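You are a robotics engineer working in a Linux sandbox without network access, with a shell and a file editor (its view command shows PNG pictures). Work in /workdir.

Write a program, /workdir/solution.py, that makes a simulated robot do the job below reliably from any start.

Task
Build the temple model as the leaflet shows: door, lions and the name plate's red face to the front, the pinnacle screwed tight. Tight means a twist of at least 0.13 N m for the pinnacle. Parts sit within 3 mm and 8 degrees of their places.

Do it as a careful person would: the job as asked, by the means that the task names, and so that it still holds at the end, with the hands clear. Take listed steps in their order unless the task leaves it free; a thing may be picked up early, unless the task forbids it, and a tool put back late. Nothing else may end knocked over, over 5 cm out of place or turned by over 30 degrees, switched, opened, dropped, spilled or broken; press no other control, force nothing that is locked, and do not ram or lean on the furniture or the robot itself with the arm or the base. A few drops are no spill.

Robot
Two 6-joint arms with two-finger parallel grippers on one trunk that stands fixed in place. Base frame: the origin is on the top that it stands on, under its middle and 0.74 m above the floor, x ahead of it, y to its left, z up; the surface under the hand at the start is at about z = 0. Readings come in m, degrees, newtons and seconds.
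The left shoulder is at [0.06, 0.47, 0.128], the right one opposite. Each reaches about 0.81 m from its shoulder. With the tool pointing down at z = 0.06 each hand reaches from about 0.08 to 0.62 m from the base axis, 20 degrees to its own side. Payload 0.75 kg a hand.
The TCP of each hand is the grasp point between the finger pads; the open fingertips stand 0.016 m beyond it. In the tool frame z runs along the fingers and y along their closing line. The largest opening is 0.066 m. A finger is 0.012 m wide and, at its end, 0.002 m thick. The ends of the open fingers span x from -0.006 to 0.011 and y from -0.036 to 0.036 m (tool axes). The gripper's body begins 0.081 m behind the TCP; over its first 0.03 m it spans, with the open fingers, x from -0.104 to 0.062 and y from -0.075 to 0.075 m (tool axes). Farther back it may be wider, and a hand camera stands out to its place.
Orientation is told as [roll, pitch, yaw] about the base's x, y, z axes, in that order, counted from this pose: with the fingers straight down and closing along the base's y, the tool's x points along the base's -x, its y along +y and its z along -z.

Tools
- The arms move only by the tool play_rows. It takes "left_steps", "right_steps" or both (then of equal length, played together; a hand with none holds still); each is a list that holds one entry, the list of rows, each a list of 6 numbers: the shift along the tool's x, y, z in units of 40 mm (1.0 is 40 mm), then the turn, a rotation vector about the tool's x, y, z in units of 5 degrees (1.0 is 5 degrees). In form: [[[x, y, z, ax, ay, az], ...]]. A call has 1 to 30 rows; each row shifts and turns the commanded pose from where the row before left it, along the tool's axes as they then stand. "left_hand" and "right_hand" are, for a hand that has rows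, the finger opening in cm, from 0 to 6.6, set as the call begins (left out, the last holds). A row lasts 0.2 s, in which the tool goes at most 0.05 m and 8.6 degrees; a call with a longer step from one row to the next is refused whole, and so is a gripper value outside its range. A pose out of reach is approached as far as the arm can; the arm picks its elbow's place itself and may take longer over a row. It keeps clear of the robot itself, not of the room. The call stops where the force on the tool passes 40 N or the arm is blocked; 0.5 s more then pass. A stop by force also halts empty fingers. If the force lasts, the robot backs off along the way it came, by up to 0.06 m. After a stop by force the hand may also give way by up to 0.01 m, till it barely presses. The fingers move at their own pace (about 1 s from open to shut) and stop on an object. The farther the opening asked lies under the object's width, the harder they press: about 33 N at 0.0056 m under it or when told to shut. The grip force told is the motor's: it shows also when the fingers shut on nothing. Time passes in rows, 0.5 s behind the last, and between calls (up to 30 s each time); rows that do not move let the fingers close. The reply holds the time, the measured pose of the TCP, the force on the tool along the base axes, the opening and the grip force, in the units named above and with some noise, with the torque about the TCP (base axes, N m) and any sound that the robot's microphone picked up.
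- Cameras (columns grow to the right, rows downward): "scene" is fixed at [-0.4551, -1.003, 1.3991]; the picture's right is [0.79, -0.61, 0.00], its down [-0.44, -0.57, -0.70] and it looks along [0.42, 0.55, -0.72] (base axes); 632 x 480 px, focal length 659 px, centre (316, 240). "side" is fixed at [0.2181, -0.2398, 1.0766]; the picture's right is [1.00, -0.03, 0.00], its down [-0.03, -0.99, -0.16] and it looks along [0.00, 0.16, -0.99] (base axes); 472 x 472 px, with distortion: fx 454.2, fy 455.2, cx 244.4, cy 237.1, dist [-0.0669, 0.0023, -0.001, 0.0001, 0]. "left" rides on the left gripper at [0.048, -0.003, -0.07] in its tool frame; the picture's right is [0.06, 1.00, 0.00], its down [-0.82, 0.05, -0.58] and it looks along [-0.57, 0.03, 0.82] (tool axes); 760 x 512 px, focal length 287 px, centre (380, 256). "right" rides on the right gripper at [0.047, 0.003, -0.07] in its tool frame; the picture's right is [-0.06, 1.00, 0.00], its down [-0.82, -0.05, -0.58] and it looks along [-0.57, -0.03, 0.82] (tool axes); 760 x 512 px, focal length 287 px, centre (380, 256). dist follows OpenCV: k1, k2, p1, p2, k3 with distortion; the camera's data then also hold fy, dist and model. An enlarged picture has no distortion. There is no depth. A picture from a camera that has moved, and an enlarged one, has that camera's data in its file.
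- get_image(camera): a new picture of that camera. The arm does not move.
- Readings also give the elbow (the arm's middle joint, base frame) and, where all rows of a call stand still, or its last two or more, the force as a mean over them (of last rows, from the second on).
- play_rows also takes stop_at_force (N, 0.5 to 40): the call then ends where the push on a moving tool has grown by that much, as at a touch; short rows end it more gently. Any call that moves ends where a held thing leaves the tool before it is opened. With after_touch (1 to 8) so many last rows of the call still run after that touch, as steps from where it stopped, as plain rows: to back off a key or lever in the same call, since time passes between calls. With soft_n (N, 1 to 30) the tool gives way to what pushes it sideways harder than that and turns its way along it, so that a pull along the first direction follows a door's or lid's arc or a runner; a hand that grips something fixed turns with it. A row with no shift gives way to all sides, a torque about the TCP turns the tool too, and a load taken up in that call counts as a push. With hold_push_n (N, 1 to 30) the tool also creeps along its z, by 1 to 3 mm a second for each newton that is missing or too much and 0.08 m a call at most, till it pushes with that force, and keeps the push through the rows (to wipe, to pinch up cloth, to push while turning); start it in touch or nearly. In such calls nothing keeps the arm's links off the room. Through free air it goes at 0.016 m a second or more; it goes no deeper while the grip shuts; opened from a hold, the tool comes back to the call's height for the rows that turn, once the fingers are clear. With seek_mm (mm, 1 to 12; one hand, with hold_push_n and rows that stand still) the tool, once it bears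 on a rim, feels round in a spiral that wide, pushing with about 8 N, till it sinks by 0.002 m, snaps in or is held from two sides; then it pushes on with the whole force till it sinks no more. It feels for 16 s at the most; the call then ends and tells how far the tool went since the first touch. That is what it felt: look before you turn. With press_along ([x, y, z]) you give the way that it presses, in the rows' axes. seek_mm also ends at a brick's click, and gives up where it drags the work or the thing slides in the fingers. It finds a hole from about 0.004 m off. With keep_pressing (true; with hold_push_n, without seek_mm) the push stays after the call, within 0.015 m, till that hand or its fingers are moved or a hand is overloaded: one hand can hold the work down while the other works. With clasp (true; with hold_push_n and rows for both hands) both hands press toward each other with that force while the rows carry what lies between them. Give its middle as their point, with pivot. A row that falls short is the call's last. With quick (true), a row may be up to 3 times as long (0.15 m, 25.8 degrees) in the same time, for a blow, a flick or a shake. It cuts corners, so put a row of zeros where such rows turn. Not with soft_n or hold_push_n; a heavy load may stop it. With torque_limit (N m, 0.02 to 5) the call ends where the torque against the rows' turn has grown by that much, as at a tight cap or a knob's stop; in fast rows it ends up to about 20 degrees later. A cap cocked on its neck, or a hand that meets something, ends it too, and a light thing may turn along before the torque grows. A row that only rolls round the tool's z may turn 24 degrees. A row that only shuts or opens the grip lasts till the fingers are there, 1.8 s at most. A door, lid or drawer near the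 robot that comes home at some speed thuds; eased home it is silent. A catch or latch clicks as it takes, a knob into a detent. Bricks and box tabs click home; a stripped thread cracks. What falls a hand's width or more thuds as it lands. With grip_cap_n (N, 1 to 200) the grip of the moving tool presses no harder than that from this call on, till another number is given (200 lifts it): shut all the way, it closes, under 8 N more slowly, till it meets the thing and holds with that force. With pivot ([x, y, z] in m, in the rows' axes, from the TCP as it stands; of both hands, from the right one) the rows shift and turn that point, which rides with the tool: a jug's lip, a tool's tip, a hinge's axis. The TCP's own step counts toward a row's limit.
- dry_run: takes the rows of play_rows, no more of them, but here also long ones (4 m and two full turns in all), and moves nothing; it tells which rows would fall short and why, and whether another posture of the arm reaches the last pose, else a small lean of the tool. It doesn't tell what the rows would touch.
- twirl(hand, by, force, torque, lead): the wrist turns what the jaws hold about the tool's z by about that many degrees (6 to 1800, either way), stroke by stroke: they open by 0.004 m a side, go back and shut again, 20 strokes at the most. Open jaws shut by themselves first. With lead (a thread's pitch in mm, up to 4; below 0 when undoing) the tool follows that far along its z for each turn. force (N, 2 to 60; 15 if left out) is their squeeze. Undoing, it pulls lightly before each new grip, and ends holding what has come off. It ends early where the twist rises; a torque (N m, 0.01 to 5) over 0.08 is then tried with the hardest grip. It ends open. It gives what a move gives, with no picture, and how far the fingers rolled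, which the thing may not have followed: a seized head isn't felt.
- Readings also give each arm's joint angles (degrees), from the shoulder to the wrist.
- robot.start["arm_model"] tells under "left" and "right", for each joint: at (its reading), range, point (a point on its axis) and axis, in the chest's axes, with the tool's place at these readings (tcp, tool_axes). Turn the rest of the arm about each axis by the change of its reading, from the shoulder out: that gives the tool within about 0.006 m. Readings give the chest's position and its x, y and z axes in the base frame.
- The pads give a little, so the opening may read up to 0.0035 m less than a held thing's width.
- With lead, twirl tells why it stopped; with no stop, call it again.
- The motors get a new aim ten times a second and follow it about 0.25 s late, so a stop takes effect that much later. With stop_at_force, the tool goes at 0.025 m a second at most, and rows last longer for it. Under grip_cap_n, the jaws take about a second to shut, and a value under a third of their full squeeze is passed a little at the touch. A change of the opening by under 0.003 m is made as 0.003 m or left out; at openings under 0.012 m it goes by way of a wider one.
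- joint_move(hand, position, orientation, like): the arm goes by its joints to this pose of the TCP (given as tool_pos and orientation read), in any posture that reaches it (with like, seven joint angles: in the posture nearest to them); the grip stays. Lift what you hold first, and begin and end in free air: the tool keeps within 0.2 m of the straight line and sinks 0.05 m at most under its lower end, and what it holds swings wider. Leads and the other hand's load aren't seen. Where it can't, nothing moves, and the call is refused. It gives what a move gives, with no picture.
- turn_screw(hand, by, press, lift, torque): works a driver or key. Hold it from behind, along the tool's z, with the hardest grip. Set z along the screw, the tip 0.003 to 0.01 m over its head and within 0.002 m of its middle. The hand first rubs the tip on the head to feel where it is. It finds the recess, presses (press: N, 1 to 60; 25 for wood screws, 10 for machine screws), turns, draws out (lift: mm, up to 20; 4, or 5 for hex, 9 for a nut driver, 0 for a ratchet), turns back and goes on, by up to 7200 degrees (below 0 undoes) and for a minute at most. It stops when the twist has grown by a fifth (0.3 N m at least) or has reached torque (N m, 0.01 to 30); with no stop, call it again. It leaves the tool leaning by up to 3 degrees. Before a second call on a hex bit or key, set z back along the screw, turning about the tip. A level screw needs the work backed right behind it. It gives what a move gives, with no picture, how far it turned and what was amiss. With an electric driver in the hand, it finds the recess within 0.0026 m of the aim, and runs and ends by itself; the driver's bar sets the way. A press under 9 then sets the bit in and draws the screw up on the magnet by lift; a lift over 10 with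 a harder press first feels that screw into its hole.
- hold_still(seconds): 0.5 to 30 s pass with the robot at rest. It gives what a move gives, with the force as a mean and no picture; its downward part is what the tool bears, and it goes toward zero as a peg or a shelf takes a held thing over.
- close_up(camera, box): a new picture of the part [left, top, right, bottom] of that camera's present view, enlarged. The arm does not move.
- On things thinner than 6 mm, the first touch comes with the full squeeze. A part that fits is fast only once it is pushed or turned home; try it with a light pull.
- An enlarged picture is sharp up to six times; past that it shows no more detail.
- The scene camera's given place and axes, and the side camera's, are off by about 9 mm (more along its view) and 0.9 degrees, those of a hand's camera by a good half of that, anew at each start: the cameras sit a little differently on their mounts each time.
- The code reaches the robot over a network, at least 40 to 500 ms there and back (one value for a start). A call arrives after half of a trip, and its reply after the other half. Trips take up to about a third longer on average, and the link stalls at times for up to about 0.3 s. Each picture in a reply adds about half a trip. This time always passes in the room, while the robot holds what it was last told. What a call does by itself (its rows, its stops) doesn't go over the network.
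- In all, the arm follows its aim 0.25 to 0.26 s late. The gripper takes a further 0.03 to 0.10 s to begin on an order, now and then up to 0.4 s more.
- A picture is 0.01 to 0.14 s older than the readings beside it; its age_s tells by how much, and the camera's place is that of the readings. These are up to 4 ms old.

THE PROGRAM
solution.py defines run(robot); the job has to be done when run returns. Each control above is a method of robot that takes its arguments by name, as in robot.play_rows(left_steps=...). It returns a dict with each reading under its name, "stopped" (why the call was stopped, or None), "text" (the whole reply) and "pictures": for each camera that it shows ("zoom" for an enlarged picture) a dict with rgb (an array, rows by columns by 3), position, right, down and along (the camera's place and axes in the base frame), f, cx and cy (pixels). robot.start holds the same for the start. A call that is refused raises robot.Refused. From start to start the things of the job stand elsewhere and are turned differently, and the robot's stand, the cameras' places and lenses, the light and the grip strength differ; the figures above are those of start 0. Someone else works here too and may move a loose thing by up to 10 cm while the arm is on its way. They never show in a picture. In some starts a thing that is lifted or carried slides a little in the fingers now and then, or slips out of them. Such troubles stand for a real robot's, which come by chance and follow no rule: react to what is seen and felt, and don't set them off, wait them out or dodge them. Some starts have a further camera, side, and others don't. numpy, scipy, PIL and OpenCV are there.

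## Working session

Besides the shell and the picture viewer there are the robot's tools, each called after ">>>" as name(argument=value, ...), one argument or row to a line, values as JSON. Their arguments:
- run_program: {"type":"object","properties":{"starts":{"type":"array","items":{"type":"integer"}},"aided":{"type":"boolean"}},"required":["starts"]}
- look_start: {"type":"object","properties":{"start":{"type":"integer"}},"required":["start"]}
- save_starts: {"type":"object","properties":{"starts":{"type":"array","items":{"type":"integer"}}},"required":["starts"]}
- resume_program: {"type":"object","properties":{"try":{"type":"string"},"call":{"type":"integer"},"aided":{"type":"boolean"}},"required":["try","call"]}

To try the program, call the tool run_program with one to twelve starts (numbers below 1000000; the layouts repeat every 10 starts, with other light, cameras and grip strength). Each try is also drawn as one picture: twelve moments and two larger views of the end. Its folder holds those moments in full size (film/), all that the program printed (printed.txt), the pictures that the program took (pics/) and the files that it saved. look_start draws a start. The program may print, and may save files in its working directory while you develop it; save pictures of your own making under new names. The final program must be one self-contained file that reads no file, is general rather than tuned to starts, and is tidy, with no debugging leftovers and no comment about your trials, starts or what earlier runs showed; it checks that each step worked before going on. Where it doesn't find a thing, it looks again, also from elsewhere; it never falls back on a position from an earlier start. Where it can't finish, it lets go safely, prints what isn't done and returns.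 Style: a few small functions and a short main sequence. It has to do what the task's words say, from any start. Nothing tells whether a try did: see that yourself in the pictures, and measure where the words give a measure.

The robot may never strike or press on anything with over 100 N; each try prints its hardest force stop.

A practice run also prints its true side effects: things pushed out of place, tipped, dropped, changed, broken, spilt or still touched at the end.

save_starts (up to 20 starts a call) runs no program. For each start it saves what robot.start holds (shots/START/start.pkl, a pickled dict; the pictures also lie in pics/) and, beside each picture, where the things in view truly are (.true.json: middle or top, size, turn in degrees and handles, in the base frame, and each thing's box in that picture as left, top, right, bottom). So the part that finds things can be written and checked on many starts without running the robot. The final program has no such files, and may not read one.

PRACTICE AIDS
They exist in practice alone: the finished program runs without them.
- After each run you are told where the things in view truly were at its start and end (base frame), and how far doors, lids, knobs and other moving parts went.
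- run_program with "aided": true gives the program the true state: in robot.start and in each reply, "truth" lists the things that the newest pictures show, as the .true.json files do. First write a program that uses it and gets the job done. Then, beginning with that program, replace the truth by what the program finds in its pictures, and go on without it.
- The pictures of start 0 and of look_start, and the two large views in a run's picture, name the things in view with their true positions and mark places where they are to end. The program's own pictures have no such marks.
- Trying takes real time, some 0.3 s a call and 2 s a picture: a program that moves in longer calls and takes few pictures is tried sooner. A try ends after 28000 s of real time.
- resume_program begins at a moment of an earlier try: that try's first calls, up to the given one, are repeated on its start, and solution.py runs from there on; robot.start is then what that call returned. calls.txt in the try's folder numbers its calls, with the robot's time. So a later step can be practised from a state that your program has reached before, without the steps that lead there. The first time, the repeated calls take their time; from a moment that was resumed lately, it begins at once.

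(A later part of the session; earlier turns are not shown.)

```bash
cd /workdir/dev; cat src/k_build.py src/l_screw.py src/m_main.py
```

```text
# ---------------------------------------------------------------- taking and setting down

ROUGH = inv(np.diag([1.3, 1.3, 1.5, 2 * DEG, 2 * DEG, 2.5 * DEG]))
FINE = inv(np.diag([0.4, 0.4, 2.5, 1.3 * DEG, 1.3 * DEG, 1 * DEG]))
ENTERED = 3.5
SEATED = doubt((0.7, 0.7, 0.4), (0.3, 0.3, 2))


def held_pose(arm):
    return arm.tool() @ arm.load.T


def holding(arm, T):
    """The tool's pose that brings the held part to this pose."""
    return T @ inv(arm.load.T)


def look_at_load(arm, covariance):
    """Measures how the part sits in the fingers, where it may have slid and swung."""
    view = arm.snap(apply(held_pose(arm), arm.load.shape.points), 12)
    tool, shape = arm.tool(view.q), arm.load.shape
    view.blind, seen = view.blind[:1], Body(shape, tool @ arm.load.T)
    swings = [tool @ pose(PADS, rot((0, angle * DEG, 0))) @ pose(-PADS) @ arm.load.T for angle in range(-24, 25, 2)]
    slides = (grid(10, 1)[:, [0, 2, 1]] + 5 * UP) @ tool[:3, :3].T
    slid = Body(shape, search([view], shape, swings, slides, 1.2)[1])
    matches = refit(view, seen, [], covariance, 5, 0.55), refit(view, slid, [], in_fingers(arm, 1, 2), 3, 0.55) - 0.04
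    if max(matches) > 0.4:
        arm.load.T = inv(tool) @ (seen, slid)[np.argmax(matches)].T


def in_fingers(arm, slide, swing):
    tool = arm.tool()
    return doubt((slide, 0.5, slide), (0.7, swing, 0.7), tool[:3, :3], held_pose(arm)[:3, 3] - apply(tool, PADS))


def lose(scene, body):
    scene.things.remove(body)
    scene.lost.append((body.kind, body.middle))


def take(scene, arm, body, grasp, width):
    """Looks at a part from above its grasp, takes it and lifts it."""
    go(scene, arm, arm.solve(backed(body.T @ grasp, standoff(body.kind) + 20)))
    if not sight(scene, arm, body, 10, 6):
        lose(scene, body)
        raise Trouble('the %s is not where it was' % body.kind.name)
    T = body.T @ grasp
    arm.follow(arm.line(backed(T, 8)), 14, **{arm.hand + '_hand': min(width + 14, OPEN) / 10})
    arm.settle(backed(T, 8), PADS, ROUGH / 1.5)
    arm.follow(arm.line(T), 6)
    arm.settle(T, PADS, ROUGH)
    arm.grip(0)
    if abs(arm.width + 1.2 - width) > min(3.5, width / 2):
        withdraw(arm, body.kind, width + 14)
        lose(scene, body)
        raise Trouble('the fingers missed the %s' % body.kind.name)
    scene.things.remove(body)
    arm.load = Body(body.shape, inv(arm.tool()) @ body.T, body.kind)
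    arm.load.width = arm.width
    look_at_load(arm, doubt((1.5, 1.5, 0.15), (0.7, 0.7, 2)))
    arm.follow(arm.line(lifted(arm.tool(), 28)), 12)
    check_grip(arm)


def withdraw(arm, kind, opening):
    arm.grip(opening)
    arm.follow(arm.line(backed(arm.tool(), standoff(kind))), 12)


def let_go(arm):
    """Opens the fingers and backs off; returns where the part was left."""
    arm.relax()
    kind, T, arm.load = arm.load.kind, held_pose(arm), None
    withdraw(arm, kind, arm.width + 11)
    return T


def set_down(scene, arm, goal):
    """Stands the held part on the table."""
    kind = arm.load.kind
    go(scene, arm, arm.solve(holding(arm, lifted(goal, 25))))
    look_at_load(arm, in_fingers(arm, 1, 2))
    arm.follow(arm.line(holding(arm, lifted(goal, -2))), 7, free=False)
    T = let_go(arm)
    return enrol(scene, None, kind, flat(*T[:2, 3], 0, yaw_of(T)) if T[2, 2] > 0.8 else T)


def enter(arm, rim):
    """One try at getting the part into its place from just above; returns where it came to rest, from the rim.

    The shoulder alone takes it past the rim, so that the other joints' friction holds the aim."""
    q, point = arm.solve(holding(arm, rim)), arm.load.T[:3, 3]
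    arc = arm.chain.jacobian(q, point)[:, 1]
    sink, hover = np.eye(6)[1] / -arc[2], arm.tool(q + np.eye(6)[1] * 5.5 / arc[2])
    aside = pose(-7 * rim[:3, 0]) @ hover if arm.load.kind is STAIR else hover
    arm.follow([*arm.line(aside), arm.solve(hover)], 10)
    arm.settle(hover, point, FINE @ (np.eye(6) - np.outer(arc / arc[2] * (1, 1, 0, 1, 1, 1), np.eye(6)[2])))
    inside = arm.q + sink * (held_pose(arm)[2, 3] - rim[2, 3] + 4)
    give = 0.008 * norm((rim[:3, 3] - arm.chain.shoulder)[:2])
    deeper = arm.solve(holding(arm, lifted(rim, -give))) - q
    arm.follow([inside, inside + 0.85 * deeper], 7, free=False)
    if -ENTERED < gap(held_pose(arm), rim)[2] < -0.7:
        arm.follow([inside + 2.2 * deeper], 7, free=False)
    check_grip(arm)
    return gap(held_pose(arm), rim)


def push_home(arm, goal):
    """Pushes the part down to the bottom of its place, and stirs it if it catches; True if it got there."""
    for turns in ([0], np.arange(6) * 72 * DEG):
        stir = [flat(*2.5 * rot(UP * turn)[0, :2] * (len(turns) > 1), -5) @ goal for turn in turns]
        arm.follow([*arm.line(holding(arm, stir[0])), *[arm.solve(holding(arm, T)) for T in stir]], 5, free=False)
        check_grip(arm)
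        if gap(held_pose(arm), goal)[2] < 2.8:
            return True
    return False


def insert(arm, goal):
    """Feels for the part's place, each time where it is likeliest, and then pushes the part home."""
    kind = arm.load.kind
    guesses = RANDOM.normal(size=(500, 3)) * RANDOM.choice((0.6, 1.4), (500, 1)) * (1, 1, 0)
    near, odds, aim = norm(guesses[:, None] - guesses, axis=2) < 0.7, np.ones(500), np.zeros(3)
    for _ in range(10):
        rest = enter(arm, pose(aim) @ lifted(goal, kind.goes_in))
        if rest[2] < -ENTERED and push_home(arm, pose(aim) @ goal):
            return
        odds *= 1 - 0.85 * (norm(guesses - aim - rest[:3] * (1, 1, 0), axis=1) < 0.7)
        aim = guesses[(near @ odds).argmax()]
        arm.follow(arm.line(holding(arm, lifted(goal, kind.goes_in + 14))), 10)
        look_at_load(arm, in_fingers(arm, 0.5, 2))
    raise Trouble("the %s won't go into its place" % kind.name)


def table_poses(scene, body, rest, tilts=(0,)):
    """Poses in which the part may be left on the table for a while."""
    spots = free_spots(scene, body, np.array([280, np.clip(body.T[1, 3], -300, 100)]), 245)
    spots = spots[norm(spots - (body.T[:2, 3] + scene.base.T[:2, 3]) / 2, axis=1).argsort()][:90:3]
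    tilted = [pose(UP * abs(np.sin(tilt * DEG)) * body.shape.size[0] / 2, rot((0, tilt * DEG, 0))) @ rest for tilt in tilts]
    return [flat(*spot, 0, turn * DEG) @ T for spot in spots for T in tilted for turn in range(0, body.kind.period(T), 30)]


def seat_of(scene, seat):
    """The thing that a seat lies on, and the seat in that thing's frame."""
    below = [body for body in scene.things if body.placed and body.kind.top and body.kind.turns]
    if seat[2, 3] < TERRACE_TOP or not below:
        return scene.base, seat
    anchor = max(below, key=lambda body: body.T[2, 3])
    return anchor, inv(anchor.seat) @ seat


def next_move(scene, body, seat):
    """The arm, the grasp and the goal of a part's next move, and whether that goal is its seat."""
    kind = body.kind
    seats = turns_of(seat, range(0, 360, 360 // (kind.turns or 12)))
    if body.upright:
        plan = plan_move(scene, body, [scene.base.T @ T for T in seats], kind.goes_in + 22, table_poses(scene, body, np.eye(4)))
    else:
        lying = pose(-body.T[:3, 3] * (1, 1, 0)) @ body.T
        plan = plan_move(scene, body, table_poses(scene, body, np.eye(4), (0, 18, -18)), 25, table_poses(scene, body, lying))
    if plan is None:
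        raise Trouble("the %s can't be taken where it is" % kind.name)
    return *plan[:3], plan[3] and body.upright


def carry(scene, body, seat):
    """Moves a part to its seat, or else to where it can be taken better; True if it is in its seat."""
    kind = body.kind
    arm, index, goal, direct = next_move(scene, body, seat)
    grasp, width = (values[index] for values in grasps_of(kind))
    if not direct:
        take(scene, arm, body, grasp, width)
        set_down(scene, arm, goal)
        return False
    seat = inv(scene.base.T) @ goal
    anchor, offset = seat_of(scene, seat)
    if kind in TOWER:
        go(scene, arm, arm.solve(lifted(goal, kind.goes_in + 22) @ grasp))
        sight(scene, arm, anchor, 4)
    take(scene, arm, body, grasp, width)
    go(scene, arm, arm.solve(holding(arm, lifted(anchor.T @ offset, kind.goes_in + 22))))
    look_at_load(arm, in_fingers(arm, 1, 2))
    if kind not in TOWER or kind.shape.size[0] < 60:
        sight(scene, arm, anchor, 3)
    insert(arm, anchor.T @ offset)
    let_go(arm)
    body = scene.add(kind, anchor.T @ offset, doubt(2, 2))
    body.seat, body.views = seat, None
    return check_seat(scene, arm, body, body.T)


def check_seat(scene, arm, body, goal):
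    """Looks whether the part sits in its place; a picture tells distances less well than bearings."""
    view = arm.snap(body.points, 12)
    seen = measure(scene, view, body, 5, 0)
    if seen is None:
        lose(scene, body)
        raise Trouble("the %s didn't stay where it was put" % body.kind.name)
    miss, ray = seen.middle - apply(goal, body.shape.middle), unit(seen.middle - view.T[:3, 3])
    if norm(np.cross(miss, ray)) > 2.5 or abs(miss @ ray) > 5 or norm(gap(seen.T, goal)[3:5]) > 6 * DEG:
        body.T = body.expected = seen.T
        return False
    body.T, body.expected, body.prior, body.placed = goal, goal, inv(SEATED), True
    learn(scene, view, body, seen)
    return True


def stand_down(scene, arm):
    """Stands the held part on a free place."""
    body = Body(arm.load.shape, held_pose(arm), arm.load.kind)
    moves = Moves(scene, body, table_poses(scene, body, np.eye(4)), 25)
    a, g = scene.arms.index(arm), norm(moves.grasps - inv(arm.load.T), axis=(1, 2)).argmin()
    while not moves.confirm(a, moves.cost[a, :, g].argmin(), g):
        pass
    set_down(scene, arm, moves.poses[moves.cost[a, :, g].argmin()])


def recover(scene):
    """After a mishap: notes what has left the fingers, stands down what hasn't, and looks for what is lost."""
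    for arm in scene.arms:
        if arm.load and arm.width < 0.3 * arm.load.width:
            scene.lost.append((arm.load.kind, held_pose(arm)[:3, 3]))
            arm.load = None
        if arm.load:
            stand_down(scene, arm)
        elif arm.width < 40:
            arm.grip(OPEN)
    while scene.lost:
        look_for(scene, *scene.lost[0])
        del scene.lost[0]


def put_in(scene, kind, seat):
    """Gets a part of this kind into the seat."""
    for _ in range(8):
        try:
            recover(scene)
            loose = [body for body in scene.things if body.kind is kind and not body.placed]
            body = min(loose, key=lambda body: norm(body.middle - apply(scene.base.T, seat[:3, 3])))
            if kind in FRONTS and body.views:
                body = find_front(scene, body)
            if carry(scene, body, seat):
                return
        except Trouble as trouble:
            print(trouble)
    raise Trouble('the %s is not in its place' % kind.name)


# ---------------------------------------------------------------- screwing the pinnacle on

TIGHT = 0.21
PINCH = np.array([0.0, 0, 11])
CENTRED = inv(np.diag([0.8, 0.8, 1.2, 1.5 * DEG, 1.5 * DEG, 4 * DEG]))


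class Stroke:
    """Tool poses that turn about the pinnacle's upright axis; near the end of the arm's reach the tool leans."""

    def __init__(self, scene, point):
        self.point = point
        arms = sorted(scene.arms, key=lambda arm: norm(point - arm.chain.shoulder))
        for (self.lean, self.half), self.arm in itertools.product([(0, 72), (4, 60), (8, 60), (13, 48), (20, 48), (30, 36)], arms):
            if self.arm.chain.strain(self.path(-self.half, self.half)).max() < 1.5:
                return
        raise Trouble('the pinnacle is out of reach')

    def at(self, angle, lean=None):
        x, y, _ = self.point - self.arm.chain.shoulder
        R = rot(UP * (np.arctan2(y, x) - angle * DEG)) @ DOWN @ rot([0, -(lean or self.lean) * DEG, 0])
        return pose(self.point - R @ PINCH, R)

    def path(self, first, last, press=0):
        angles = np.linspace(first, last, int(abs(last - first) / 8) + 2)[1:]
        return self.arm.solve(np.array([lifted(self.at(angle), -press) for angle in angles]))


def wind(stroke, twists):
    """Grips and turns step by step, noting the twist; returns the angle reached and whether the pinnacle is tight."""
    arm, angle = stroke.arm, -stroke.half
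    arm.settle(stroke.at(angle), PINCH, CENTRED)
    arm.grip(0)
    while angle < stroke.half and 19.5 < arm.width < 23.2:
        step = np.clip(24 - 100 * max(0, twists[-1]), 6, 24)
        if not arm.follow(stroke.path(angle, angle + step, 1), free=False, torque_limit=0.4):
            raise Trouble('the turning was stopped: %s' % arm.reply['stopped'])
        angle += step
        twists.append(arm.twist)
        if min(twists[-2:]) - np.clip(np.median(twists), 0, 0.06) > TIGHT:
            return angle, True
    if angle < stroke.half:
        raise Trouble("the fingers don't hold the pinnacle")
    return angle, False


def unwind(scene, stroke, angle):
    """Turns the storeys back through their play till the top roof stands square."""
    arm, roof = stroke.arm, next(body for body in scene.things if body.kind is SMALL_ROOF)
    for wanted in (3, 3, 0):
        seen = measure(scene, arm.snap(roof.points, 8), roof, 4, 21)
        skew = gap(seen.T, scene.base.T @ roof.seat)[5] / DEG - wanted if seen else 0
        if abs(skew) > 1:
            arm.follow(stroke.path(angle, angle + skew), free=False)
            angle += skew


def screw(scene, pinnacle):
    """Turns the pinnacle stroke by stroke till it is tight."""
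    stroke = Stroke(scene, apply(pinnacle.T, UP * (8 - THREAD)))
    arm, twists = stroke.arm, [0]
    arm.grip(46)
    go(scene, arm, arm.solve(backed(stroke.at(0, max(17, stroke.lean)), 60)))
    if not sight(scene, arm, pinnacle, 5):
        raise Trouble('the pinnacle is not where it was put')
    stroke.point[:2] = pinnacle.T[:2, 3]
    try:
        for T in (stroke.at(0, max(17, stroke.lean)), stroke.at(0)):
            arm.follow(arm.line(T), 10)
        angle = 0
        for _ in range(30):
            arm.follow(stroke.path(angle, -stroke.half))
            angle, tight = wind(stroke, twists)
            if tight:
                return unwind(scene, stroke, angle)
            arm.grip(36)
        raise Trouble("the pinnacle turns but doesn't get tight")
    finally:
        arm.grip(46)
        for T in (stroke.at(0), stroke.at(0, max(17, stroke.lean))):
            arm.follow(arm.line(T), 10)
        withdraw(arm, PINNACLE, 46)


def screw_tight(scene):
    """Screws the pinnacle on and looks whether it has come down onto the ring."""
    pinnacle = next(body for body in scene.things if body.kind is PINNACLE)
    for _ in range(3):
        try:
            screw(scene, pinnacle)
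            break
        except Trouble as trouble:
            print(trouble)
    else:
        raise Trouble('the pinnacle is not tight')
    lowered = scene.move(pinnacle, lifted(pinnacle.T, -THREAD))
    if not check_seat(scene, min(scene.arms, key=lambda arm: norm(arm.tool()[:3, 3] - lowered.middle)), lowered, lowered.T):
        raise Trouble("the pinnacle is tight but doesn't sit on the ring")


# ---------------------------------------------------------------- the job

def clear_hands(scene):
    """Stands down whatever is still held and takes both hands away."""
    for arm in scene.arms:
        try:
            if arm.load:
                stand_down(scene, arm)
            park(scene, arm)
        except (Trouble, arm.robot.Refused) as trouble:
            print(trouble)


def run(robot):
    scene = Scene([Arm(robot, hand) for hand in ('left', 'right')])
    jobs = [('finding the parts', survey, ())] + [('putting in the ' + kind.name, put_in, (kind, seat)) for kind, seat in STEPS]
    jobs.append(('screwing the pinnacle tight', screw_tight, ()))
    try:
        while jobs:
            _, job, arguments = jobs[0]
            job(scene, *arguments)
            del jobs[0]
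        print('The temple is built.')
    except (Trouble, robot.Refused) as trouble:
        print('Stopped: %s. Not done: %s.' % (trouble, ', '.join(name for name, _, _ in jobs)))
    clear_hands(scene)
```

```bash
cd /workdir/dev; cat harness.py main_dev.py res.py lib.py d1.py build.py summ.py; cat ../runs/021_start46/log.txt | cut -c1-260 | head -120
```

```text
# dev harness: logging, overlays, checkpoints.  exec'd after lib
import builtins
LOGF=open('log.txt','w'); N=[0]; T0=time.time(); NOW=[0]; PIC=[0]; U6=np.array([1,1,1,DEG,DEG,DEG])
def log(*a):
    print(f'[{N[0]} t={NOW[0]:.0f} r={time.time()-T0:.0f}]',*a,file=LOGF,flush=True)
class Counted:
    def __init__(s,r): s._r=r; s.start=r.start; s.Refused=r.Refused; s.truth={}
    def __getattr__(s,n):
        if n.startswith('_'): raise AttributeError(n)
        def call(**k):
            N[0]+=1
            try: r=getattr(s._r,n)(**k)
            except s.Refused as e: log('REFUSED',n,e); raise
            NOW[0]=r.get('t',NOW[0])
            if r.get('stopped'): log('STOPPED',n,r['stopped'])
            if 'truth' in r: s.truth=r['truth']
            t=r.get('text','')
            for line in t.split('\n'):
                if any(w in line.lower() for w in('sound','heard','thud','click','crack')): log('TEXT',line)
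            if n=='twirl' or k.get('seek_mm'): log('TEXT',t)
            return r
        return call
def wrap(owner,name,after):
    f=getattr(owner,name) if isinstance(owner,type) else owner[name]
    def g(*a,**k):
        n=N[0]; r=f(*a,**k); after(r,N[0]-n,*a,**k); return r
    setattr(owner,name,g) if isinstance(owner,type) else owner.__setitem__(name,g)
SAVE=[True]; KINDS=[BASE,STAIR,LION,STUPA,PLATE,*TOWER,BLOCK,LEAFLET,UNSEEN]
def kname(body): return next((k.name for k in KINDS if k.shape is body.shape),'tips').replace(' ','_')
LAST={}
_refit=refit
def refit(view,body,screens,cov,*a):
    T=body.T; m=_refit(view,body,screens,cov,*a)
    if SAVE[0]:
        PIC[0]+=1; name=kname(body); who=sys._getframe(1).f_code.co_name
        log(f'  fit {PIC[0]} {who} {name} {view.arm.hand} m={m:.2f}'+(f" s={LAST.pop('s'):.2f}" if 's' in LAST else ''),gap(body.T,T)/U6)
        cv2.imwrite(f'fit_{PIC[0]:03d}_{name}.jpg',draw(view,[body],screens,5)[...,::-1],[1,88])
    return m
wrap(globals(),'search',lambda r,n,*a,**k:LAST.update(s=r[0]))
wrap(globals(),'measure',lambda r,n,s,v,b,*a:log('  measure',kname(b),None if r is None else gap(r.T,b.T)/U6))
wrap(globals(),'find',lambda r,n,s,v,k,*a:log(' find',k.name,round(r[0],2),None if r[1] is None else (r[1][:3,3].round(),round(yaw_of(r[1])/DEG),round(np.arccos(min(1,r[1][2,2]))/DEG))))
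wrap(globals(),'front_evidence',lambda r,n,s,b:log(' front',b.kind.name,r))
wrap(globals(),'calibrate',lambda r,n,s,a:log('CAL',a.hand,a.errors[:6]/DEG,a.errors[12:18]/U6,s.base.T[:3,3],yaw_of(s.base.T)/DEG))
wrap(globals(),'plan_move',lambda r,n,s,b,*a:log('PLAN',b.kind.name,b.T[:3,3].round(),r and (r[0].hand,'lean',round(np.arccos(-grasps_of(b.kind)[0][r[1]][2,2])/DEG),r[2][:3,3].round(),r[3])))
wrap(globals(),'insert',lambda r,n,a,g:log(' down',gap(held_pose(a),g)/U6,a.reply[a.hand+'_wrist_force']))
wrap(globals(),'check_seat',lambda r,n,s,a,b,g:log('SEAT',b.kind.name,r,gap(b.T,g)/U6))
wrap(Arm,'settle',lambda r,n,a,T,p,tol:(n or not r) and log('  settle',r,n,gap(T@pose(p),a.tool()@pose(p))/U6))
wrap(Arm,'grip',lambda r,n,a,w,*x,**k:log('  grip',round(w,1),'->',a.width,a.reply[a.hand+'_grasp_force']))
wrap(globals(),'enter',lambda r,n,a,*x,**k:log(' enter',r/U6,'F',a.reply[a.hand+'_wrist_force']))
wrap(globals(),'go',lambda r,n,s,a,q,*x,**k:log('  go',a.hand,n,a.tool()[:3,3].round()))
wrap(globals(),'wind',lambda r,n,s,t:log(' wind',r,s.lean,np.array(t[-n:]),gap(s.arm.tool()@pose(PINCH),pose(s.point))[:3],tru('pinnacle','small roof',robot=s.arm.robot)))
def tru(*names,robot): return [(t['name'][:5],t['centre'],t['yaw'],t['tilt']) for t in robot.truth if t['name'] in names]
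def print(*a,**k):
    if k: return builtins.print(*a,**k)
    log('PRINT',*a); builtins.print(*a)
class Pk(pickle.Pickler):
    def persistent_id(s,o):
        if isinstance(o,Counted): return ('robot',0)
        if isinstance(o,View) and not hasattr(o,'saving'):
            if not hasattr(o,'file'):
                o.file=os.path.abspath(f'view_{id(o)}.png'); cv2.imwrite(o.file,o.rgb)
            return ('view',(o.file,o.f,o.centre,o.size,o.q,o.arm.hand,o.riders))
        for i,k in enumerate(KINDS):
            if o is k: return ('kind',i)
            if o is k.shape: return ('shape',i)
    def reducer_override(s,o):
        if isinstance(o,type) and globals().get(o.__name__) is o and o.__module__ in(__name__,'builtins','lib'): return (eval,('__import__("builtins").DEVNS["%s"]'%o.__name__,))
        return NotImplemented
import builtins; builtins.DEVNS=globals()
def checkpoint(obj,tag=''):
    with open(f'ck_{N[0]}.pkl','wb') as f: Pk(f).dump(obj)
    log('CHECKPOINT',N[0],tag)
def restore(path,robot):
    class Up(pickle.Unpickler):
        def persistent_load(s,p):
            if p[0]=='view':
                if p[1][0] not in vs:
                    v=vs[p[1][0]]=View.__new__(View); v.file,v.f,v.centre,v.size,v.q,v.arm,v.riders=p[1]; v.rgb=cv2.imread(v.file)
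                return vs[p[1][0]]
            return robot if p[0]=='robot' else KINDS[p[1]] if p[0]=='kind' else KINDS[p[1]].shape
    vs={}; N[0]=int(path.split('_')[-1][:-4]); S=Up(open(path,'rb')).load()
    for v in vs.values(): v.arm=S.arms[v.arm=='right']; v.refresh()
    return S
NAMES={'temple base':BASE,'stair':STAIR,'guardian lion':LION,'little stupa':STUPA,'name plate':PLATE,'slotted block':BLOCK,'leaflet':LEAFLET,**{k.name:k for k in TOWER}}
def truthT(t):
    k=NAMES[t['name']]
    return flat(t['centre'][0]*1000,t['centre'][1]*1000,5*(k is PLATE),(t['yaw']+90)*DEG)
def _lost(r,n,scene,kind,near):
    log('LOOKED_FOR',kind.name,near.round(),'found',r.T[:3,3].round(),round(yaw_of(r.T)/DEG),round(np.arccos(min(1,r.T[2,2]))/DEG),'truth',tru(*[k for k in NAMES if NAMES[k] is kind],robot=scene.arms[0].robot))
wrap(globals(),'look_for',_lost)
_lal=look_at_load
def look_at_load(arm,cov):
    T=held_pose(arm); _lal(arm,cov); d=gap(held_pose(arm),T)/U6
    log('  LOAD' if np.abs(d).max()<2 else '  SLID',arm.load.kind.name,d)
PLAYS=[]; _play=Arm.play
def _p(a,aims,**k):
    q0,aim0=a.q,a.aim; r=_play(a,aims,**k); f=sys._getframe(1)
    rec=dict(n=N[0],hand=a.hand,who=f.f_code.co_name,free=f.f_locals.get('free'),q0=q0,aim0=aim0,aims=np.array(aims),q=a.q,ok=r,load=a.load and a.load.kind.name,lev=a.chain.levers(a.q))
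    with open('plays.pkl','ab') as o: pickle.dump(rec,o)
    extra=[l for l in a.reply['text'].split('\n') if not l.startswith(('t:','left_','right_','chest','truth'))]
    if extra and extra!=LAST.get('extra') and 'all' not in extra[0][:40]: log('EXTRA',str(extra)[:300])
    LAST['extra']=extra
    return r
Arm.play=_p
_lal2=look_at_load
def look_at_load(arm,cov):
    T=arm.load.T; _snap=arm.snap; got=[]
    arm.snap=lambda *a:got.append(_snap(*a)) or got[0]
    try: _lal2(arm,cov)
    finally: del arm.snap
    v=got[0]; cv2.imwrite(f'load_{N[0]}.jpg',v.rgb,[1,97])
    with open('loads.pkl','ab') as o: pickle.dump(dict(n=N[0],kind=arm.load.kind.name,f=v.f,centre=v.centre,cam=v.T,tool=arm.tool(v.q),width=arm.width,before=T,after=arm.load.T,cov=cov,table=arm.table,truth=[t for t in arm.robot.truth if NAMES.get(t['name']) is arm.load.kind]),o)
import sys
sys.path.insert(0,'/workdir/dev')
exec(open('/workdir/dev/lib.py').read()); exec(open('/workdir/dev/harness.py').read())
def run(robot):
    robot=Counted(robot)
    try:
        scene=Scene([Arm(robot,h) for h in('left','right')])
        survey(scene); checkpoint(scene,'survey')
        for k,(kind,seat) in enumerate(STEPS):
            put_in(scene,kind,seat); checkpoint(scene,f'step {k} {kind.name}')
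        screw_tight(scene); log('DONE')
    except Exception:
        import traceback; log(traceback.format_exc()); checkpoint(scene,'failed')
    clear_hands(scene)
import sys
# res.py RUN_DIR CALL FIRST LAST : writes a dev solution that goes on from a checkpoint
d,call,first,last=sys.argv[1:5]
open('/workdir/solution.py','w').write(f'''import sys
sys.path.insert(0,'/workdir/dev')
exec(open('/workdir/dev/lib.py').read()); exec(open('/workdir/dev/harness.py').read())
def run(robot):
    robot=Counted(robot)
    try:
        scene=restore('/workdir/runs/{d}/ck_{call}.pkl',robot)
        for k,(kind,seat) in list(enumerate(STEPS))[{first}:{last}+1]:
            put_in(scene,kind,seat); checkpoint(scene,f'step {{k}} {{kind.name}}')
        if {last}>13: screw_tight(scene)
        log('DONE')
    except Exception:
        import traceback; log(traceback.format_exc()); checkpoint(scene,'failed')
''')
# dev helpers: loads all the source parts into this namespace
import glob as _g, os, pickle, sys, time, json
for _f in sorted(_g.glob('/workdir/dev/src/*.py')):
    exec(compile(open(_f).read(), _f, 'exec'))
from mont import mont
np.set_printoptions(precision=2,suppress=True,linewidth=170)
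def draw(view,bodies,screens=(),spacing=3,col=(0,255,0),scale=1):
    im=np.ascontiguousarray(view.rgb.astype(np.uint8))
    if scale!=1: im=cv2.resize(im,None,fx=scale,fy=scale,interpolation=cv2.INTER_CUBIC if scale>1 else cv2.INTER_AREA)
    for b in bodies:
        _,px,_=outline(view,b,[o for o in list(bodies)+list(screens) if o is not b],spacing/scale)
        for u,v in (px+0.5)*scale-0.5: im[int(round(v)):int(round(v))+2,int(round(u))]=col
    return im
import sys,os
os.makedirs('/tmp/w',exist_ok=True); os.chdir('/tmp/w'); sys.path.insert(0,'/workdir/dev')
exec(open('/workdir/dev/lib.py').read()); exec(open('/workdir/dev/harness.py').read())
print=builtins.print
class NoRobot: pass
def load(path):
    import re
    return restore(path,NoRobot())
import glob
open('/workdir/solution.py','w').write('"""Builds the temple model: finds the parts with the hand cameras, sets them in and screws the pinnacle tight."""\n'+''.join(open(f).read() for f in sorted(glob.glob('/workdir/dev/src/*.py'))))
import sys,glob,re
# one-line-per-start summary of the logs of a run
for d in sorted(glob.glob(f'/workdir/runs/{sys.argv[1]}*')):
    L=open(d+'/log.txt').read().split('\n'); out=[]; ent=0; sf=0
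    for l in L:
        if ' enter ' in l: ent+=1
        if 'settle False' in l: sf+=1
        m=re.search(r'CHECKPOINT (\d+) step \d+ (.*)',l)
        if m:
            if ent!=1: out.append(f'{m[2]}x{ent}')
            ent=0
        if 'PRINT' in l or 'STOPPED' in l or 'REFUSED' in l or 'Error' in l or 'Trouble' in l or ('TEXT' in l and 'ound' in l): out.append(re.sub(r' t=\d+ r=\d+|PRINT ','',l)[:110])
        if 'SEAT' in l and 'False' in l: out.append(re.sub(r' t=\d+ r=\d+','',l))
    last=[l for l in L if l.startswith('[')][-1]
    print(d.split('/')[-1],'DONE' if any('DONE' in l for l in L) else 'NOT DONE',last.split(']')[0]+']',f'settlefail {sf}','|','; '.join(out))
[486 t=900 r=719]   grip 66 -> 65.9 0.1
[486 t=900 r=719] PLAN pinnacle [ 199. -486.    0.] ('right', 'lean', 25, array([ 363., -153.,  230.]), True)
[488 t=910 r=726]   go right 2 [ 358. -155.  275.]
[489 t=910 r=727]   fit 1 measure small_roof right m=0.76 [-0.37 -0.48 -0.16 -0.04 -0.16  0.15]
[489 t=910 r=727]   measure small_roof [-0.37 -0.48 -0.16 -0.04 -0.16  0.15]
[491 t=918 r=734]   go right 2 [ 230. -457.   90.]
[492 t=918 r=735]   fit 2 measure pinnacle right m=0.75 [ 0.55  0.49  0.99  0.32 -0.54  0.05]
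[492 t=918 r=735]   measure pinnacle [ 0.55  0.49  0.99  0.32 -0.54  0.05]
[493 t=921 r=736] EXTRA ["right hand out of reach, approached as far as the arm can: row 6 (row 6: the arm would meet the robot's body; short by 0.004 m and 0.0 degrees)", "right joints allow a turn about the tool's z of: [190.0, -150.0]"]
[503 t=934 r=746]   settle False 10 [ 2.7  -0.51 -1.99  0.2  -1.3   0.47]
[507 t=940 r=750]   settle False 3 [ 3.35 -0.32 -4.34  0.17 -1.32  0.54]
[508 t=941 r=751]   grip 0 -> 21.1 31.7
[509 t=941 r=752]   fit 3 look_at_load pinnacle right m=0.77 s=0.70 [-1.46  1.45  0.05 -0.26 -0.18  0.14]
[509 t=941 r=753]   fit 4 look_at_load pinnacle right m=0.54 [-1.1   1.87  0.8   2.61  0.16  0.45]
[509 t=941 r=753]   LOAD pinnacle [-1.46  1.45  0.04 -0.26 -0.18  0.14]
[512 t=952 r=766]   go right 2 [ 365. -158.  278.]
[513 t=952 r=767]   fit 5 look_at_load pinnacle right m=0.73 s=0.73 [ 0.07 -0.09 -0.18 -0.1  -0.12  0.02]
[513 t=952 r=767]   fit 6 look_at_load pinnacle right m=0.34 [-0.25  0.57  1.65  0.94 -1.11  0.18]
[513 t=952 r=767]   LOAD pinnacle [ 0.07 -0.08 -0.18 -0.1  -0.12  0.02]
[514 t=952 r=768]   fit 7 measure small_roof right m=0.71 [-0.21 -0.17 -0.18 -0.05 -0.22  0.2 ]
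[514 t=952 r=769]   measure small_roof [-0.21 -0.17 -0.18 -0.05 -0.22  0.2 ]
[518 t=959 r=776]   settle False 3 [-3.48 -0.7   0.66  0.85 -1.94  0.09]
[519 t=961 r=780]  enter [ 9.32  1.29 -0.32 -1.11  2.06 -0.73] F [4.0, 4.7, 12.5]
[521 t=963 r=785]   fit 8 look_at_load pinnacle right m=0.73 s=0.71 [-0.33 -0.25  0.04 -0.97  1.53 -0.02]
[521 t=963 r=785]   fit 9 look_at_load pinnacle right m=0.41 [-0.43 -0.    1.35 -0.7   1.42 -0.03]
[521 t=963 r=785]   LOAD pinnacle [-0.33 -0.25  0.04 -0.97  1.53 -0.02]
[525 t=969 r=793]   settle False 3 [-3.73  0.38 -0.74  0.75 -1.42 -0.1 ]
[526 t=971 r=798]  enter [ 9.75 -0.78 -0.34 -1.    1.56 -0.44] F [2.2, 4.7, 9.6]
[528 t=972 r=803]   fit 10 look_at_load pinnacle right m=0.73 s=0.69 [-0.02 -0.05  0.02 -0.11  0.16 -0.  ]
[528 t=972 r=803]   fit 11 look_at_load pinnacle right m=0.49 [-0.29  0.17  2.23  0.08  0.41 -0.13]
[528 t=972 r=803]   LOAD pinnacle [-0.02 -0.05  0.02 -0.11  0.16 -0.  ]
[532 t=979 r=811]   settle False 3 [-4.22  0.31 -0.11  0.05 -2.15 -0.03]
[533 t=981 r=815]  enter [ 8.91 -0.32 -0.57  0.17  2.18 -0.73] F [3.4, 6.1, 12.1]
[535 t=983 r=820]   fit 12 look_at_load pinnacle right m=0.73 s=0.68 [-0.09 -0.11  0.06 -0.14  0.24 -0.  ]
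[535 t=983 r=820]   fit 13 look_at_load pinnacle right m=0.49 [-0.31  0.    1.9  -0.6  -0.11  0.28]
[535 t=983 r=820]   LOAD pinnacle [-0.09 -0.11  0.06 -0.14  0.24  0.  ]
[539 t=989 r=828]   settle False 3 [-2.4  -0.22 -2.11 -0.34 -1.38  0.13]
[540 t=991 r=833]  enter [ 6.52  1.58 -4.98 -0.3   1.87 -0.58] F [2.0, 3.7, 7.0]
[541 t=992 r=838]  down [ 1.26  0.98 -0.17  0.12 -0.44  0.13] [10.0, 7.7, 5.5]
[543 t=994 r=842]   grip 32.1 -> 32.099999999999994 0.0
[545 t=997 r=845]   fit 14 measure pinnacle right m=0.71 [ 0.33  0.44  1.23 -0.37  0.46 -0.03]
[545 t=997 r=845]   measure pinnacle [ 0.33  0.44  1.23 -0.37  0.46 -0.03]
[545 t=997 r=845] SEAT pinnacle True [ 0.54  0.54  0.2  -0.12  0.14 -0.03]
[545 t=997 r=845] CHECKPOINT 545 step 13 pinnacle
[545 t=997 r=845] DONE
```

```bash
cd /workdir/runs; for s in 40 43 47 48 41; do echo == $s; awk '/step 4 stupa/,/step 5 name/' 020_start$s/log.txt | cut -c1-170 | grep -v "  go \|grip" ; done | head -150
```

```text
== 40
[301 t=541 r=675] CHECKPOINT 301 step 4 stupa
[302 t=543 r=676]  front name plate [0. 0.]
[304 t=548 r=680]  front name plate [0.   0.38]
[304 t=548 r=680] PLAN name plate [469.  93.   5.] ('left', 'lean', 0, array([178., -48.,  11.]), True)
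[306 t=552 r=684]   fit 89 measure name_plate left m=0.85 [-0.08  0.03 -0.37 -0.28 -0.78  1.21]
[306 t=552 r=684]   measure name_plate [-0.08  0.03 -0.37 -0.28 -0.78  1.21]
[308 t=556 r=687]   settle True 1 [ 0.09  0.19 -0.53 -0.12 -0.64  0.2 ]
[313 t=563 r=691]   settle True 4 [-0.23  0.05 -1.07 -0.02 -0.24 -0.14]
[315 t=564 r=693]   fit 90 look_at_load name_plate left m=0.80 s=0.88 [-0.43 -0.34  0.    0.16  0.71  0.25]
[315 t=564 r=693]   fit 91 look_at_load name_plate left m=0.67 [-0.37 -0.16 -0.16 -0.26 -0.71  0.  ]
[315 t=564 r=693]   LOAD name plate [-0.43 -0.34  0.    0.16  0.71  0.25]
[318 t=571 r=702]   fit 92 look_at_load name_plate left m=0.86 s=0.82 [ 0.03 -0.07  0.22  0.27  0.35  0.02]
[318 t=571 r=702]   fit 93 look_at_load name_plate left m=0.86 [-0.02 -0.01  0.21  0.38  0.33 -0.09]
[318 t=571 r=702]   LOAD name plate [ 0.03 -0.07  0.22  0.27  0.35  0.02]
[319 t=571 r=703]   fit 94 measure base left m=0.53 [ 0.64 -0.88 -0.16  0.05 -0.19 -0.02]
[319 t=571 r=704]   fit 95 measure base left m=0.57 s=0.54 [ 1.16 -0.05  1.06  0.94 -1.11  0.53]
[319 t=571 r=704]   measure base [ 1.16 -0.05  1.06  0.94 -1.11  0.53]
[321 t=576 r=709]   settle True 1 [-0.19 -0.03  0.86  0.35  0.12 -0.1 ]
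[323 t=579 r=714]  enter [ 0.04 -1.89 -4.54 -1.14 -0.33  0.03] F [-1.2, 2.8, 12.1]
[324 t=580 r=716]  down [-0.16 -1.81  1.53 -1.02 -0.13 -0.16] [-3.5, 14.0, 4.7]
[328 t=584 r=723]   fit 96 measure name_plate left m=0.83 [-0.82  1.28 -0.94  0.43  2.42 -0.26]
[328 t=584 r=723]   measure name_plate [-0.82  1.28 -0.94  0.43  2.42 -0.26]
[328 t=584 r=723] SEAT name plate True [-0.16  0.83 -0.14  0.01  0.61 -0.31]
[328 t=584 r=723] CHECKPOINT 328 step 5 name plate
== 43
[211 t=441 r=578] CHECKPOINT 211 step 4 stupa
[212 t=443 r=579]  front name plate [0.45 0.  ]
[212 t=443 r=580] PLAN name plate [591.  -7.   5.] ('left', 'lean', 52, array([ 105., -182.,    0.]), False)
[215 t=454 r=588]   fit 85 measure name_plate left m=0.73 [ 0.41 -0.28 -0.57 -0.5   0.18 -0.2 ]
[215 t=454 r=588]   measure name_plate [ 0.41 -0.28 -0.57 -0.5   0.18 -0.2 ]
[221 t=464 r=595]   settle True 4 [-0.07  0.13 -1.24  0.87 -0.09 -0.39]
[223 t=465 r=597]   fit 86 look_at_load name_plate left m=0.66 s=0.91 [ 0.26 -0.83 -0.01 -0.05 -0.15  1.12]
[223 t=465 r=597]   fit 87 look_at_load name_plate left m=0.57 [ 1.28 -1.56 -0.31 -2.03  0.05  0.78]
[223 t=465 r=597]   LOAD name plate [ 0.26 -0.83 -0.01 -0.05 -0.15  1.12]
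[226 t=474 r=608]   fit 88 look_at_load name_plate left m=0.58 s=0.92 [ 0.21  0.28  0.08  0.11 -0.03  0.4 ]
[226 t=474 r=608]   fit 89 look_at_load name_plate left m=0.58 [ 0.9   1.5  -0.58  1.55 -0.94  0.31]
[226 t=474 r=608]   LOAD name plate [ 0.21  0.28  0.08  0.11 -0.03  0.4 ]
[231 t=483 r=617] PLAN name plate [ 104. -183.    0.] ('right', 'lean', 0, array([ 223., -150.,   11.]), True)
[235 t=496 r=626]   fit 90 measure name_plate right m=0.83 [ 0.89  0.7  -0.67 -0.29 -1.31 -0.05]
[235 t=496 r=626]   measure name_plate [ 0.89  0.7  -0.67 -0.29 -1.31 -0.05]
[239 t=502 r=631]   fit 91 look_at_load name_plate right m=0.67 s=0.85 [ 0.53 -0.11 -0.01 -1.06 -1.92 -0.18]
[239 t=502 r=631]   fit 92 look_at_load name_plate right m=0.88 [ 1.21 -0.42 -0.2  -0.63 -2.34  0.02]
[239 t=502 r=631]   SLID name plate [  0.72  -1.24 -13.2   -0.63  -2.34   0.02]
[242 t=508 r=638]   fit 93 look_at_load name_plate right m=0.69 s=0.98 [ 0.11 -0.03  0.   -0.06 -0.23  0.07]
[242 t=508 r=638]   fit 94 look_at_load name_plate right m=0.85 [ 0.13  0.25 -0.18  0.21 -0.56  0.28]
[242 t=508 r=638]   SLID name plate [ 0.22  0.64  1.8   4.21 -0.53  0.13]
[243 t=508 r=639]   fit 95 measure base right m=0.60 [ 0.34 -0.16 -0.18  0.21  0.07 -0.01]
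[243 t=508 r=640]   fit 96 measure base right m=0.60 s=0.67 [ 0.34 -0.16 -0.18  0.21  0.07 -0.01]
[243 t=508 r=640]   measure base [ 0.34 -0.16 -0.18  0.21  0.07 -0.01]
[252 t=523 r=655]   settle True 8 [-0.25 -0.12 -0.6   0.17  0.07  0.06]
[253 t=525 r=657]  enter [-0.09 -0.63 -7.24 -0.6   0.22 -0.06] F [1.2, 1.4, 8.2]
[254 t=527 r=660]  down [ 1.16  0.02 -4.32  0.22 -0.13 -0.1 ] [3.2, 4.4, 2.0]
[258 t=531 r=665]   fit 97 measure name_plate right m=0.66 [-0.36  0.13  0.08 -0.01 -0.46 -0.06]
[258 t=531 r=665]   fit 98 measure name_plate right m=0.83 s=1.14 [ 1.12 -0.16 -0.08 -0.01 -0.02 -0.05]
[258 t=531 r=665]   measure name_plate [-0.59 -3.58 -0.08 -0.01 -0.02 -0.05]
[258 t=531 r=665] SEAT name plate False [-0.59 -3.58 -0.08 -0.01 -0.02 -0.05]
[259 t=533 r=667] PLAN name plate [ 223. -153.   11.] ('right', 'lean', 0, array([ 224., -150.,   11.]), True)
[261 t=535 r=669]   fit 99 measure name_plate right m=0.83 [-0.04  0.42  0.35  0.08  1.05  0.04]
[261 t=535 r=669]   measure name_plate [-0.04  0.42  0.35  0.08  1.05  0.04]
[264 t=541 r=673]   settle True 1 [-0.4  -0.29 -0.02 -0.19  0.44 -0.01]
[266 t=543 r=675]   fit 100 look_at_load name_plate right m=0.83 s=0.84 [-0.66  0.28  0.01 -0.08  0.9   0.32]
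[266 t=543 r=675]   fit 101 look_at_load name_plate right m=0.87 [ 0.01  0.22  0.08 -0.03  0.14  0.14]
[266 t=543 r=675]   LOAD name plate [-0.66  0.28  0.01 -0.08  0.9   0.32]
[269 t=547 r=681]   fit 102 look_at_load name_plate right m=0.79 s=0.85 [ 0.7  -0.44 -0.16 -0.06 -1.16 -0.07]
[269 t=547 r=681]   fit 103 look_at_load name_plate right m=0.77 [ 1.13  0.06 -0.01 -0.02 -1.23 -0.35]
[269 t=547 r=681]   LOAD name plate [ 0.7  -0.44 -0.16 -0.06 -1.16 -0.07]
[270 t=547 r=683]   fit 104 measure base right m=0.58 [ 0.11  0.   -0.06  0.17 -0.07 -0.01]
[270 t=547 r=684]   fit 105 measure base right m=0.58 s=0.65 [ 0.11  0.   -0.06  0.17 -0.07 -0.01]
[270 t=547 r=684]   measure base [ 0.11  0.   -0.06  0.17 -0.07 -0.01]
[281 t=565 r=704]   settle False 10 [ 0.13 -1.06 -0.01  1.02  1.06 -0.1 ]
[283 t=568 r=709]  enter [ 0.56  0.5  -2.33 -1.15 -1.07 -0.06] F [-0.9, -4.2, 23.8]
[285 t=571 r=713]   fit 106 look_at_load name_plate right m=0.78 s=0.84 [ 0.06  0.03 -0.01  0.14 -0.26 -0.26]
[285 t=571 r=713]   fit 107 look_at_load name_plate right m=0.76 [ 0.08  0.18  0.01 -0.33 -0.12 -0.1 ]
[285 t=571 r=713]   LOAD name plate [ 0.06  0.03 -0.01  0.14 -0.26 -0.26]
[288 t=576 r=720]   settle True 2 [0.25 0.49 0.94 0.63 0.07 0.11]
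[290 t=579 r=726]  enter [ 0.2   0.   -2.36 -0.15 -0.25 -0.17] F [-0.2, -1.2, 22.1]
[292 t=581 r=730]   fit 108 look_at_load name_plate right m=0.78 s=0.87 [-0.32 -0.36  0.02 -0.62  0.36 -0.09]
[292 t=581 r=730]   fit 109 look_at_load name_plate right m=0.82 [-0.17  0.76  0.17  0.57  0.67 -0.08]
[292 t=581 r=730]   SLID name plate [-0.17 -1.23 -3.84  0.57  0.67 -0.08]
[298 t=590 r=742]   settle True 5 [ 0.24 -0.07  0.41  0.14  0.05  0.13]
[299 t=592 r=745]  enter [-0.4  -0.89 -5.51 -0.37 -0.05 -0.09] F [2.7, 0.7, 5.6]
[300 t=594 r=749]  down [-0.41 -0.6  -0.19  0.04 -0.22  0.13] [-0.2, 0.0, 16.3]
[304 t=598 r=757]   fit 110 measure name_plate right m=0.83 [-1.37 -0.92  0.27  0.17  2.58 -0.06]
[304 t=598 r=757]   measure name_plate [-1.37 -0.92  0.27  0.17  2.58 -0.06]
[304 t=598 r=757] SEAT name plate True [-0.49 -0.64  0.07  0.06  0.6  -0.05]
[304 t=598 r=757] CHECKPOINT 304 step 5 name plate
== 47
[209 t=430 r=595] CHECKPOINT 209 step 4 stupa
[210 t=432 r=596]  front name plate [0.36 0.  ]
[210 t=432 r=597] PLAN name plate [528. 176.   5.] ('left', 'lean', 0, array([231., -52.,  11.]), True)
[212 t=437 r=600]   fit 80 measure name_plate left m=0.80 [ 0.14 -0.9  -0.06 -0.26 -0.57  0.54]
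[212 t=437 r=600]   measure name_plate [ 0.14 -0.9  -0.06 -0.26 -0.57  0.54]
[215 t=443 r=604]   settle True 2 [ 0.09 -0.27 -1.05  0.55 -0.13 -0.07]
[218 t=446 r=608]   fit 81 look_at_load name_plate left m=0.76 s=0.93 [ 0.21 -0.03 -0.01  0.15  0.15  0.65]
[218 t=446 r=608]   fit 82 look_at_load name_plate left m=0.72 [-0.05 -0.54 -0.06  0.23  0.58  0.27]
[218 t=446 r=608]   LOAD name plate [ 0.21 -0.03 -0.01  0.14  0.15  0.65]
[221 t=454 r=618]   fit 83 look_at_load name_plate left m=0.72 s=1.02 [ 0.06 -0.13 -0.33 -0.35 -0.22 -0.36]
[221 t=454 r=618]   fit 84 look_at_load name_plate left m=0.84 [ 0.5  -0.48  0.61 -0.55 -0.54 -0.73]
[221 t=454 r=618]   SLID name plate [  0.44  -7.69  -8.76 -12.55  -0.32  -0.82]
[222 t=454 r=620]   fit 85 measure base left m=0.52 [ 0.14  0.39 -0.28  0.07 -0.12 -0.14]
[222 t=454 r=620]   fit 86 measure base left m=0.52 s=0.66 [ 0.14  0.39 -0.28  0.07 -0.12 -0.14]
[222 t=454 r=620]   measure base [ 0.14  0.39 -0.28  0.07 -0.12 -0.14]
[226 t=463 r=629]   settle False 3 [ 1.   -1.68  0.65  0.58 -0.36 -0.06]
[228 t=467 r=635]  enter [-1.54  3.88 -3.78 -1.45  0.2   0.29] F [6.3, -23.9, 5.7]
[229 t=469 r=637]  down [ 0.28  1.44 -5.55  0.27  0.01  0.  ] [-5.0, 18.7, -0.5]
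[233 t=474 r=644]   fit 87 measure name_plate left m=0.79 [ 0.81  1.03 -0.03  0.07 -0.84  0.13]
[233 t=474 r=644]   measure name_plate [ 0.81  1.03 -0.03  0.07 -0.84  0.13]
[233 t=474 r=644] SEAT name plate True [ 0.5   0.67 -0.02 -0.06 -0.23  0.2 ]
[233 t=474 r=644] CHECKPOINT 233 step 5 name plate
== 48
[262 t=460 r=613] CHECKPOINT 262 step 4 stupa
[263 t=461 r=614]  front name plate [0.51 0.  ]
[263 t=461 r=614] PLAN name plate [408.  21.   5.] ('right', 'lean', 10, array([ 230., -151.,   11.]), True)
[266 t=469 r=620]   fit 98 measure name_plate right m=0.83 [ 0.07 -0.35 -1.38  0.37 -0.12  0.75]
[266 t=469 r=620]   measure name_plate [ 0.07 -0.35 -1.38  0.37 -0.12  0.75]
[277 t=484 r=630]   settle False 10 [-0.42  0.57 -0.9  -1.09 -0.66 -0.12]
[279 t=487 r=632]   settle True 1 [ 0.27  0.53  0.47 -0.04 -0.41  0.04]
[281 t=488 r=634]   fit 99 look_at_load name_plate right m=0.85 s=1.09 [ 0.29 -0.28 -0.    0.03  0.58  0.  ]
[281 t=488 r=634]   fit 100 look_at_load name_plate right m=0.90 [ 0.44  0.56 -0.32  0.79  0.03  0.68]
[281 t=488 r=634]   SLID name plate [  0.16  -2.97  -3.52 -13.18   0.99   0.76]
[284 t=494 r=644]   fit 101 look_at_load name_plate right m=0.88 s=1.14 [ 0.06  0.16 -0.03  0.25 -0.04 -0.03]
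[284 t=494 r=644]   fit 102 look_at_load name_plate right m=0.84 [-0.29  0.18  0.23 -0.03 -0.22 -0.83]
[284 t=494 r=644]   LOAD name plate [ 0.06  0.16 -0.03  0.25 -0.04 -0.03]
[285 t=494 r=645]   fit 103 measure base right m=0.59 [ 0.13 -0.09 -0.07 -0.18  0.17 -0.11]
[285 t=494 r=646]   fit 104 measure base right m=0.59 s=0.48 [ 0.13 -0.09 -0.07 -0.18  0.17 -0.11]
[285 t=494 r=646]   measure base None
[287 t=499 r=651]   settle True 1 [0.38 0.65 1.41 0.1  0.01 0.01]
[288 t=500 r=653]  enter [ 0.79 -0.3  -4.2   0.03 -0.04 -0.23] F [1.2, -0.2, 8.4]
[289 t=502 r=656]  down [ 0.83  2.42 -1.07  0.58 -0.46 -0.2 ] [0.5, -1.4, 11.8]
[293 t=506 r=662]   fit 105 measure name_plate right m=0.90 [-0.04  0.04 -0.06  0.04 -0.08 -0.35]
[293 t=506 r=662]   measure name_plate [-0.04  0.04 -0.06  0.04 -0.08 -0.35]
[293 t=506 r=662] SEAT name plate True [-0.05  0.03  0.    0.   -0.02 -0.34]
[293 t=506 r=662] CHECKPOINT 293 step 5 name plate
== 41
[283 t=514 r=698] CHECKPOINT 283 step 4 stupa
[284 t=515 r=699]  front name plate [0.39 0.  ]
[284 t=515 r=699] PLAN name plate [391. 135.   5.] ('left', 'lean', 25, array([ 223., -151.,   11.]), True)
[287 t=525 r=706]   fit 103 measure name_plate left m=0.72 [-0.06 -0.27 -0.2   0.11  0.72 -0.26]
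[287 t=525 r=706]   measure name_plate [-0.06 -0.27 -0.2   0.11  0.72 -0.26]
[290 t=530 r=710]   settle True 1 [-0.31 -0.25  0.48 -0.03  0.01 -0.02]
[292 t=531 r=712]   fit 104 look_at_load name_plate left m=0.59 s=0.87 [ 0.17  0.23  0.09  0.29  1.24 -0.06]
[292 t=531 r=713]   fit 105 look_at_load name_plate left m=0.54 [-0.08 -0.14  0.26 -0.39  0.69  0.34]
[292 t=531 r=713]   LOAD name plate [ 0.17  0.23  0.09  0.29  1.25 -0.06]
[295 t=538 r=724]   fit 106 look_at_load name_plate left m=0.75 s=0.90 [ 0.19 -0.1  -0.11 -0.35 -0.26  0.06]
[295 t=538 r=724]   fit 107 look_at_load name_plate left m=0.70 [ 0.6  -0.32  0.32 -0.68 -0.25  0.55]
[295 t=538 r=724]   LOAD name plate [ 0.19 -0.1  -0.11 -0.35 -0.26  0.06]
[296 t=538 r=725]   fit 108 measure base left m=0.50 [-0.09  0.15 -0.13 -0.51  0.14 -0.12]
[296 t=538 r=726]   fit 109 measure base left m=0.55 s=0.54 [-0.18  0.97  0.82 -0.14  0.29 -0.24]
[296 t=538 r=726]   measure base None
```

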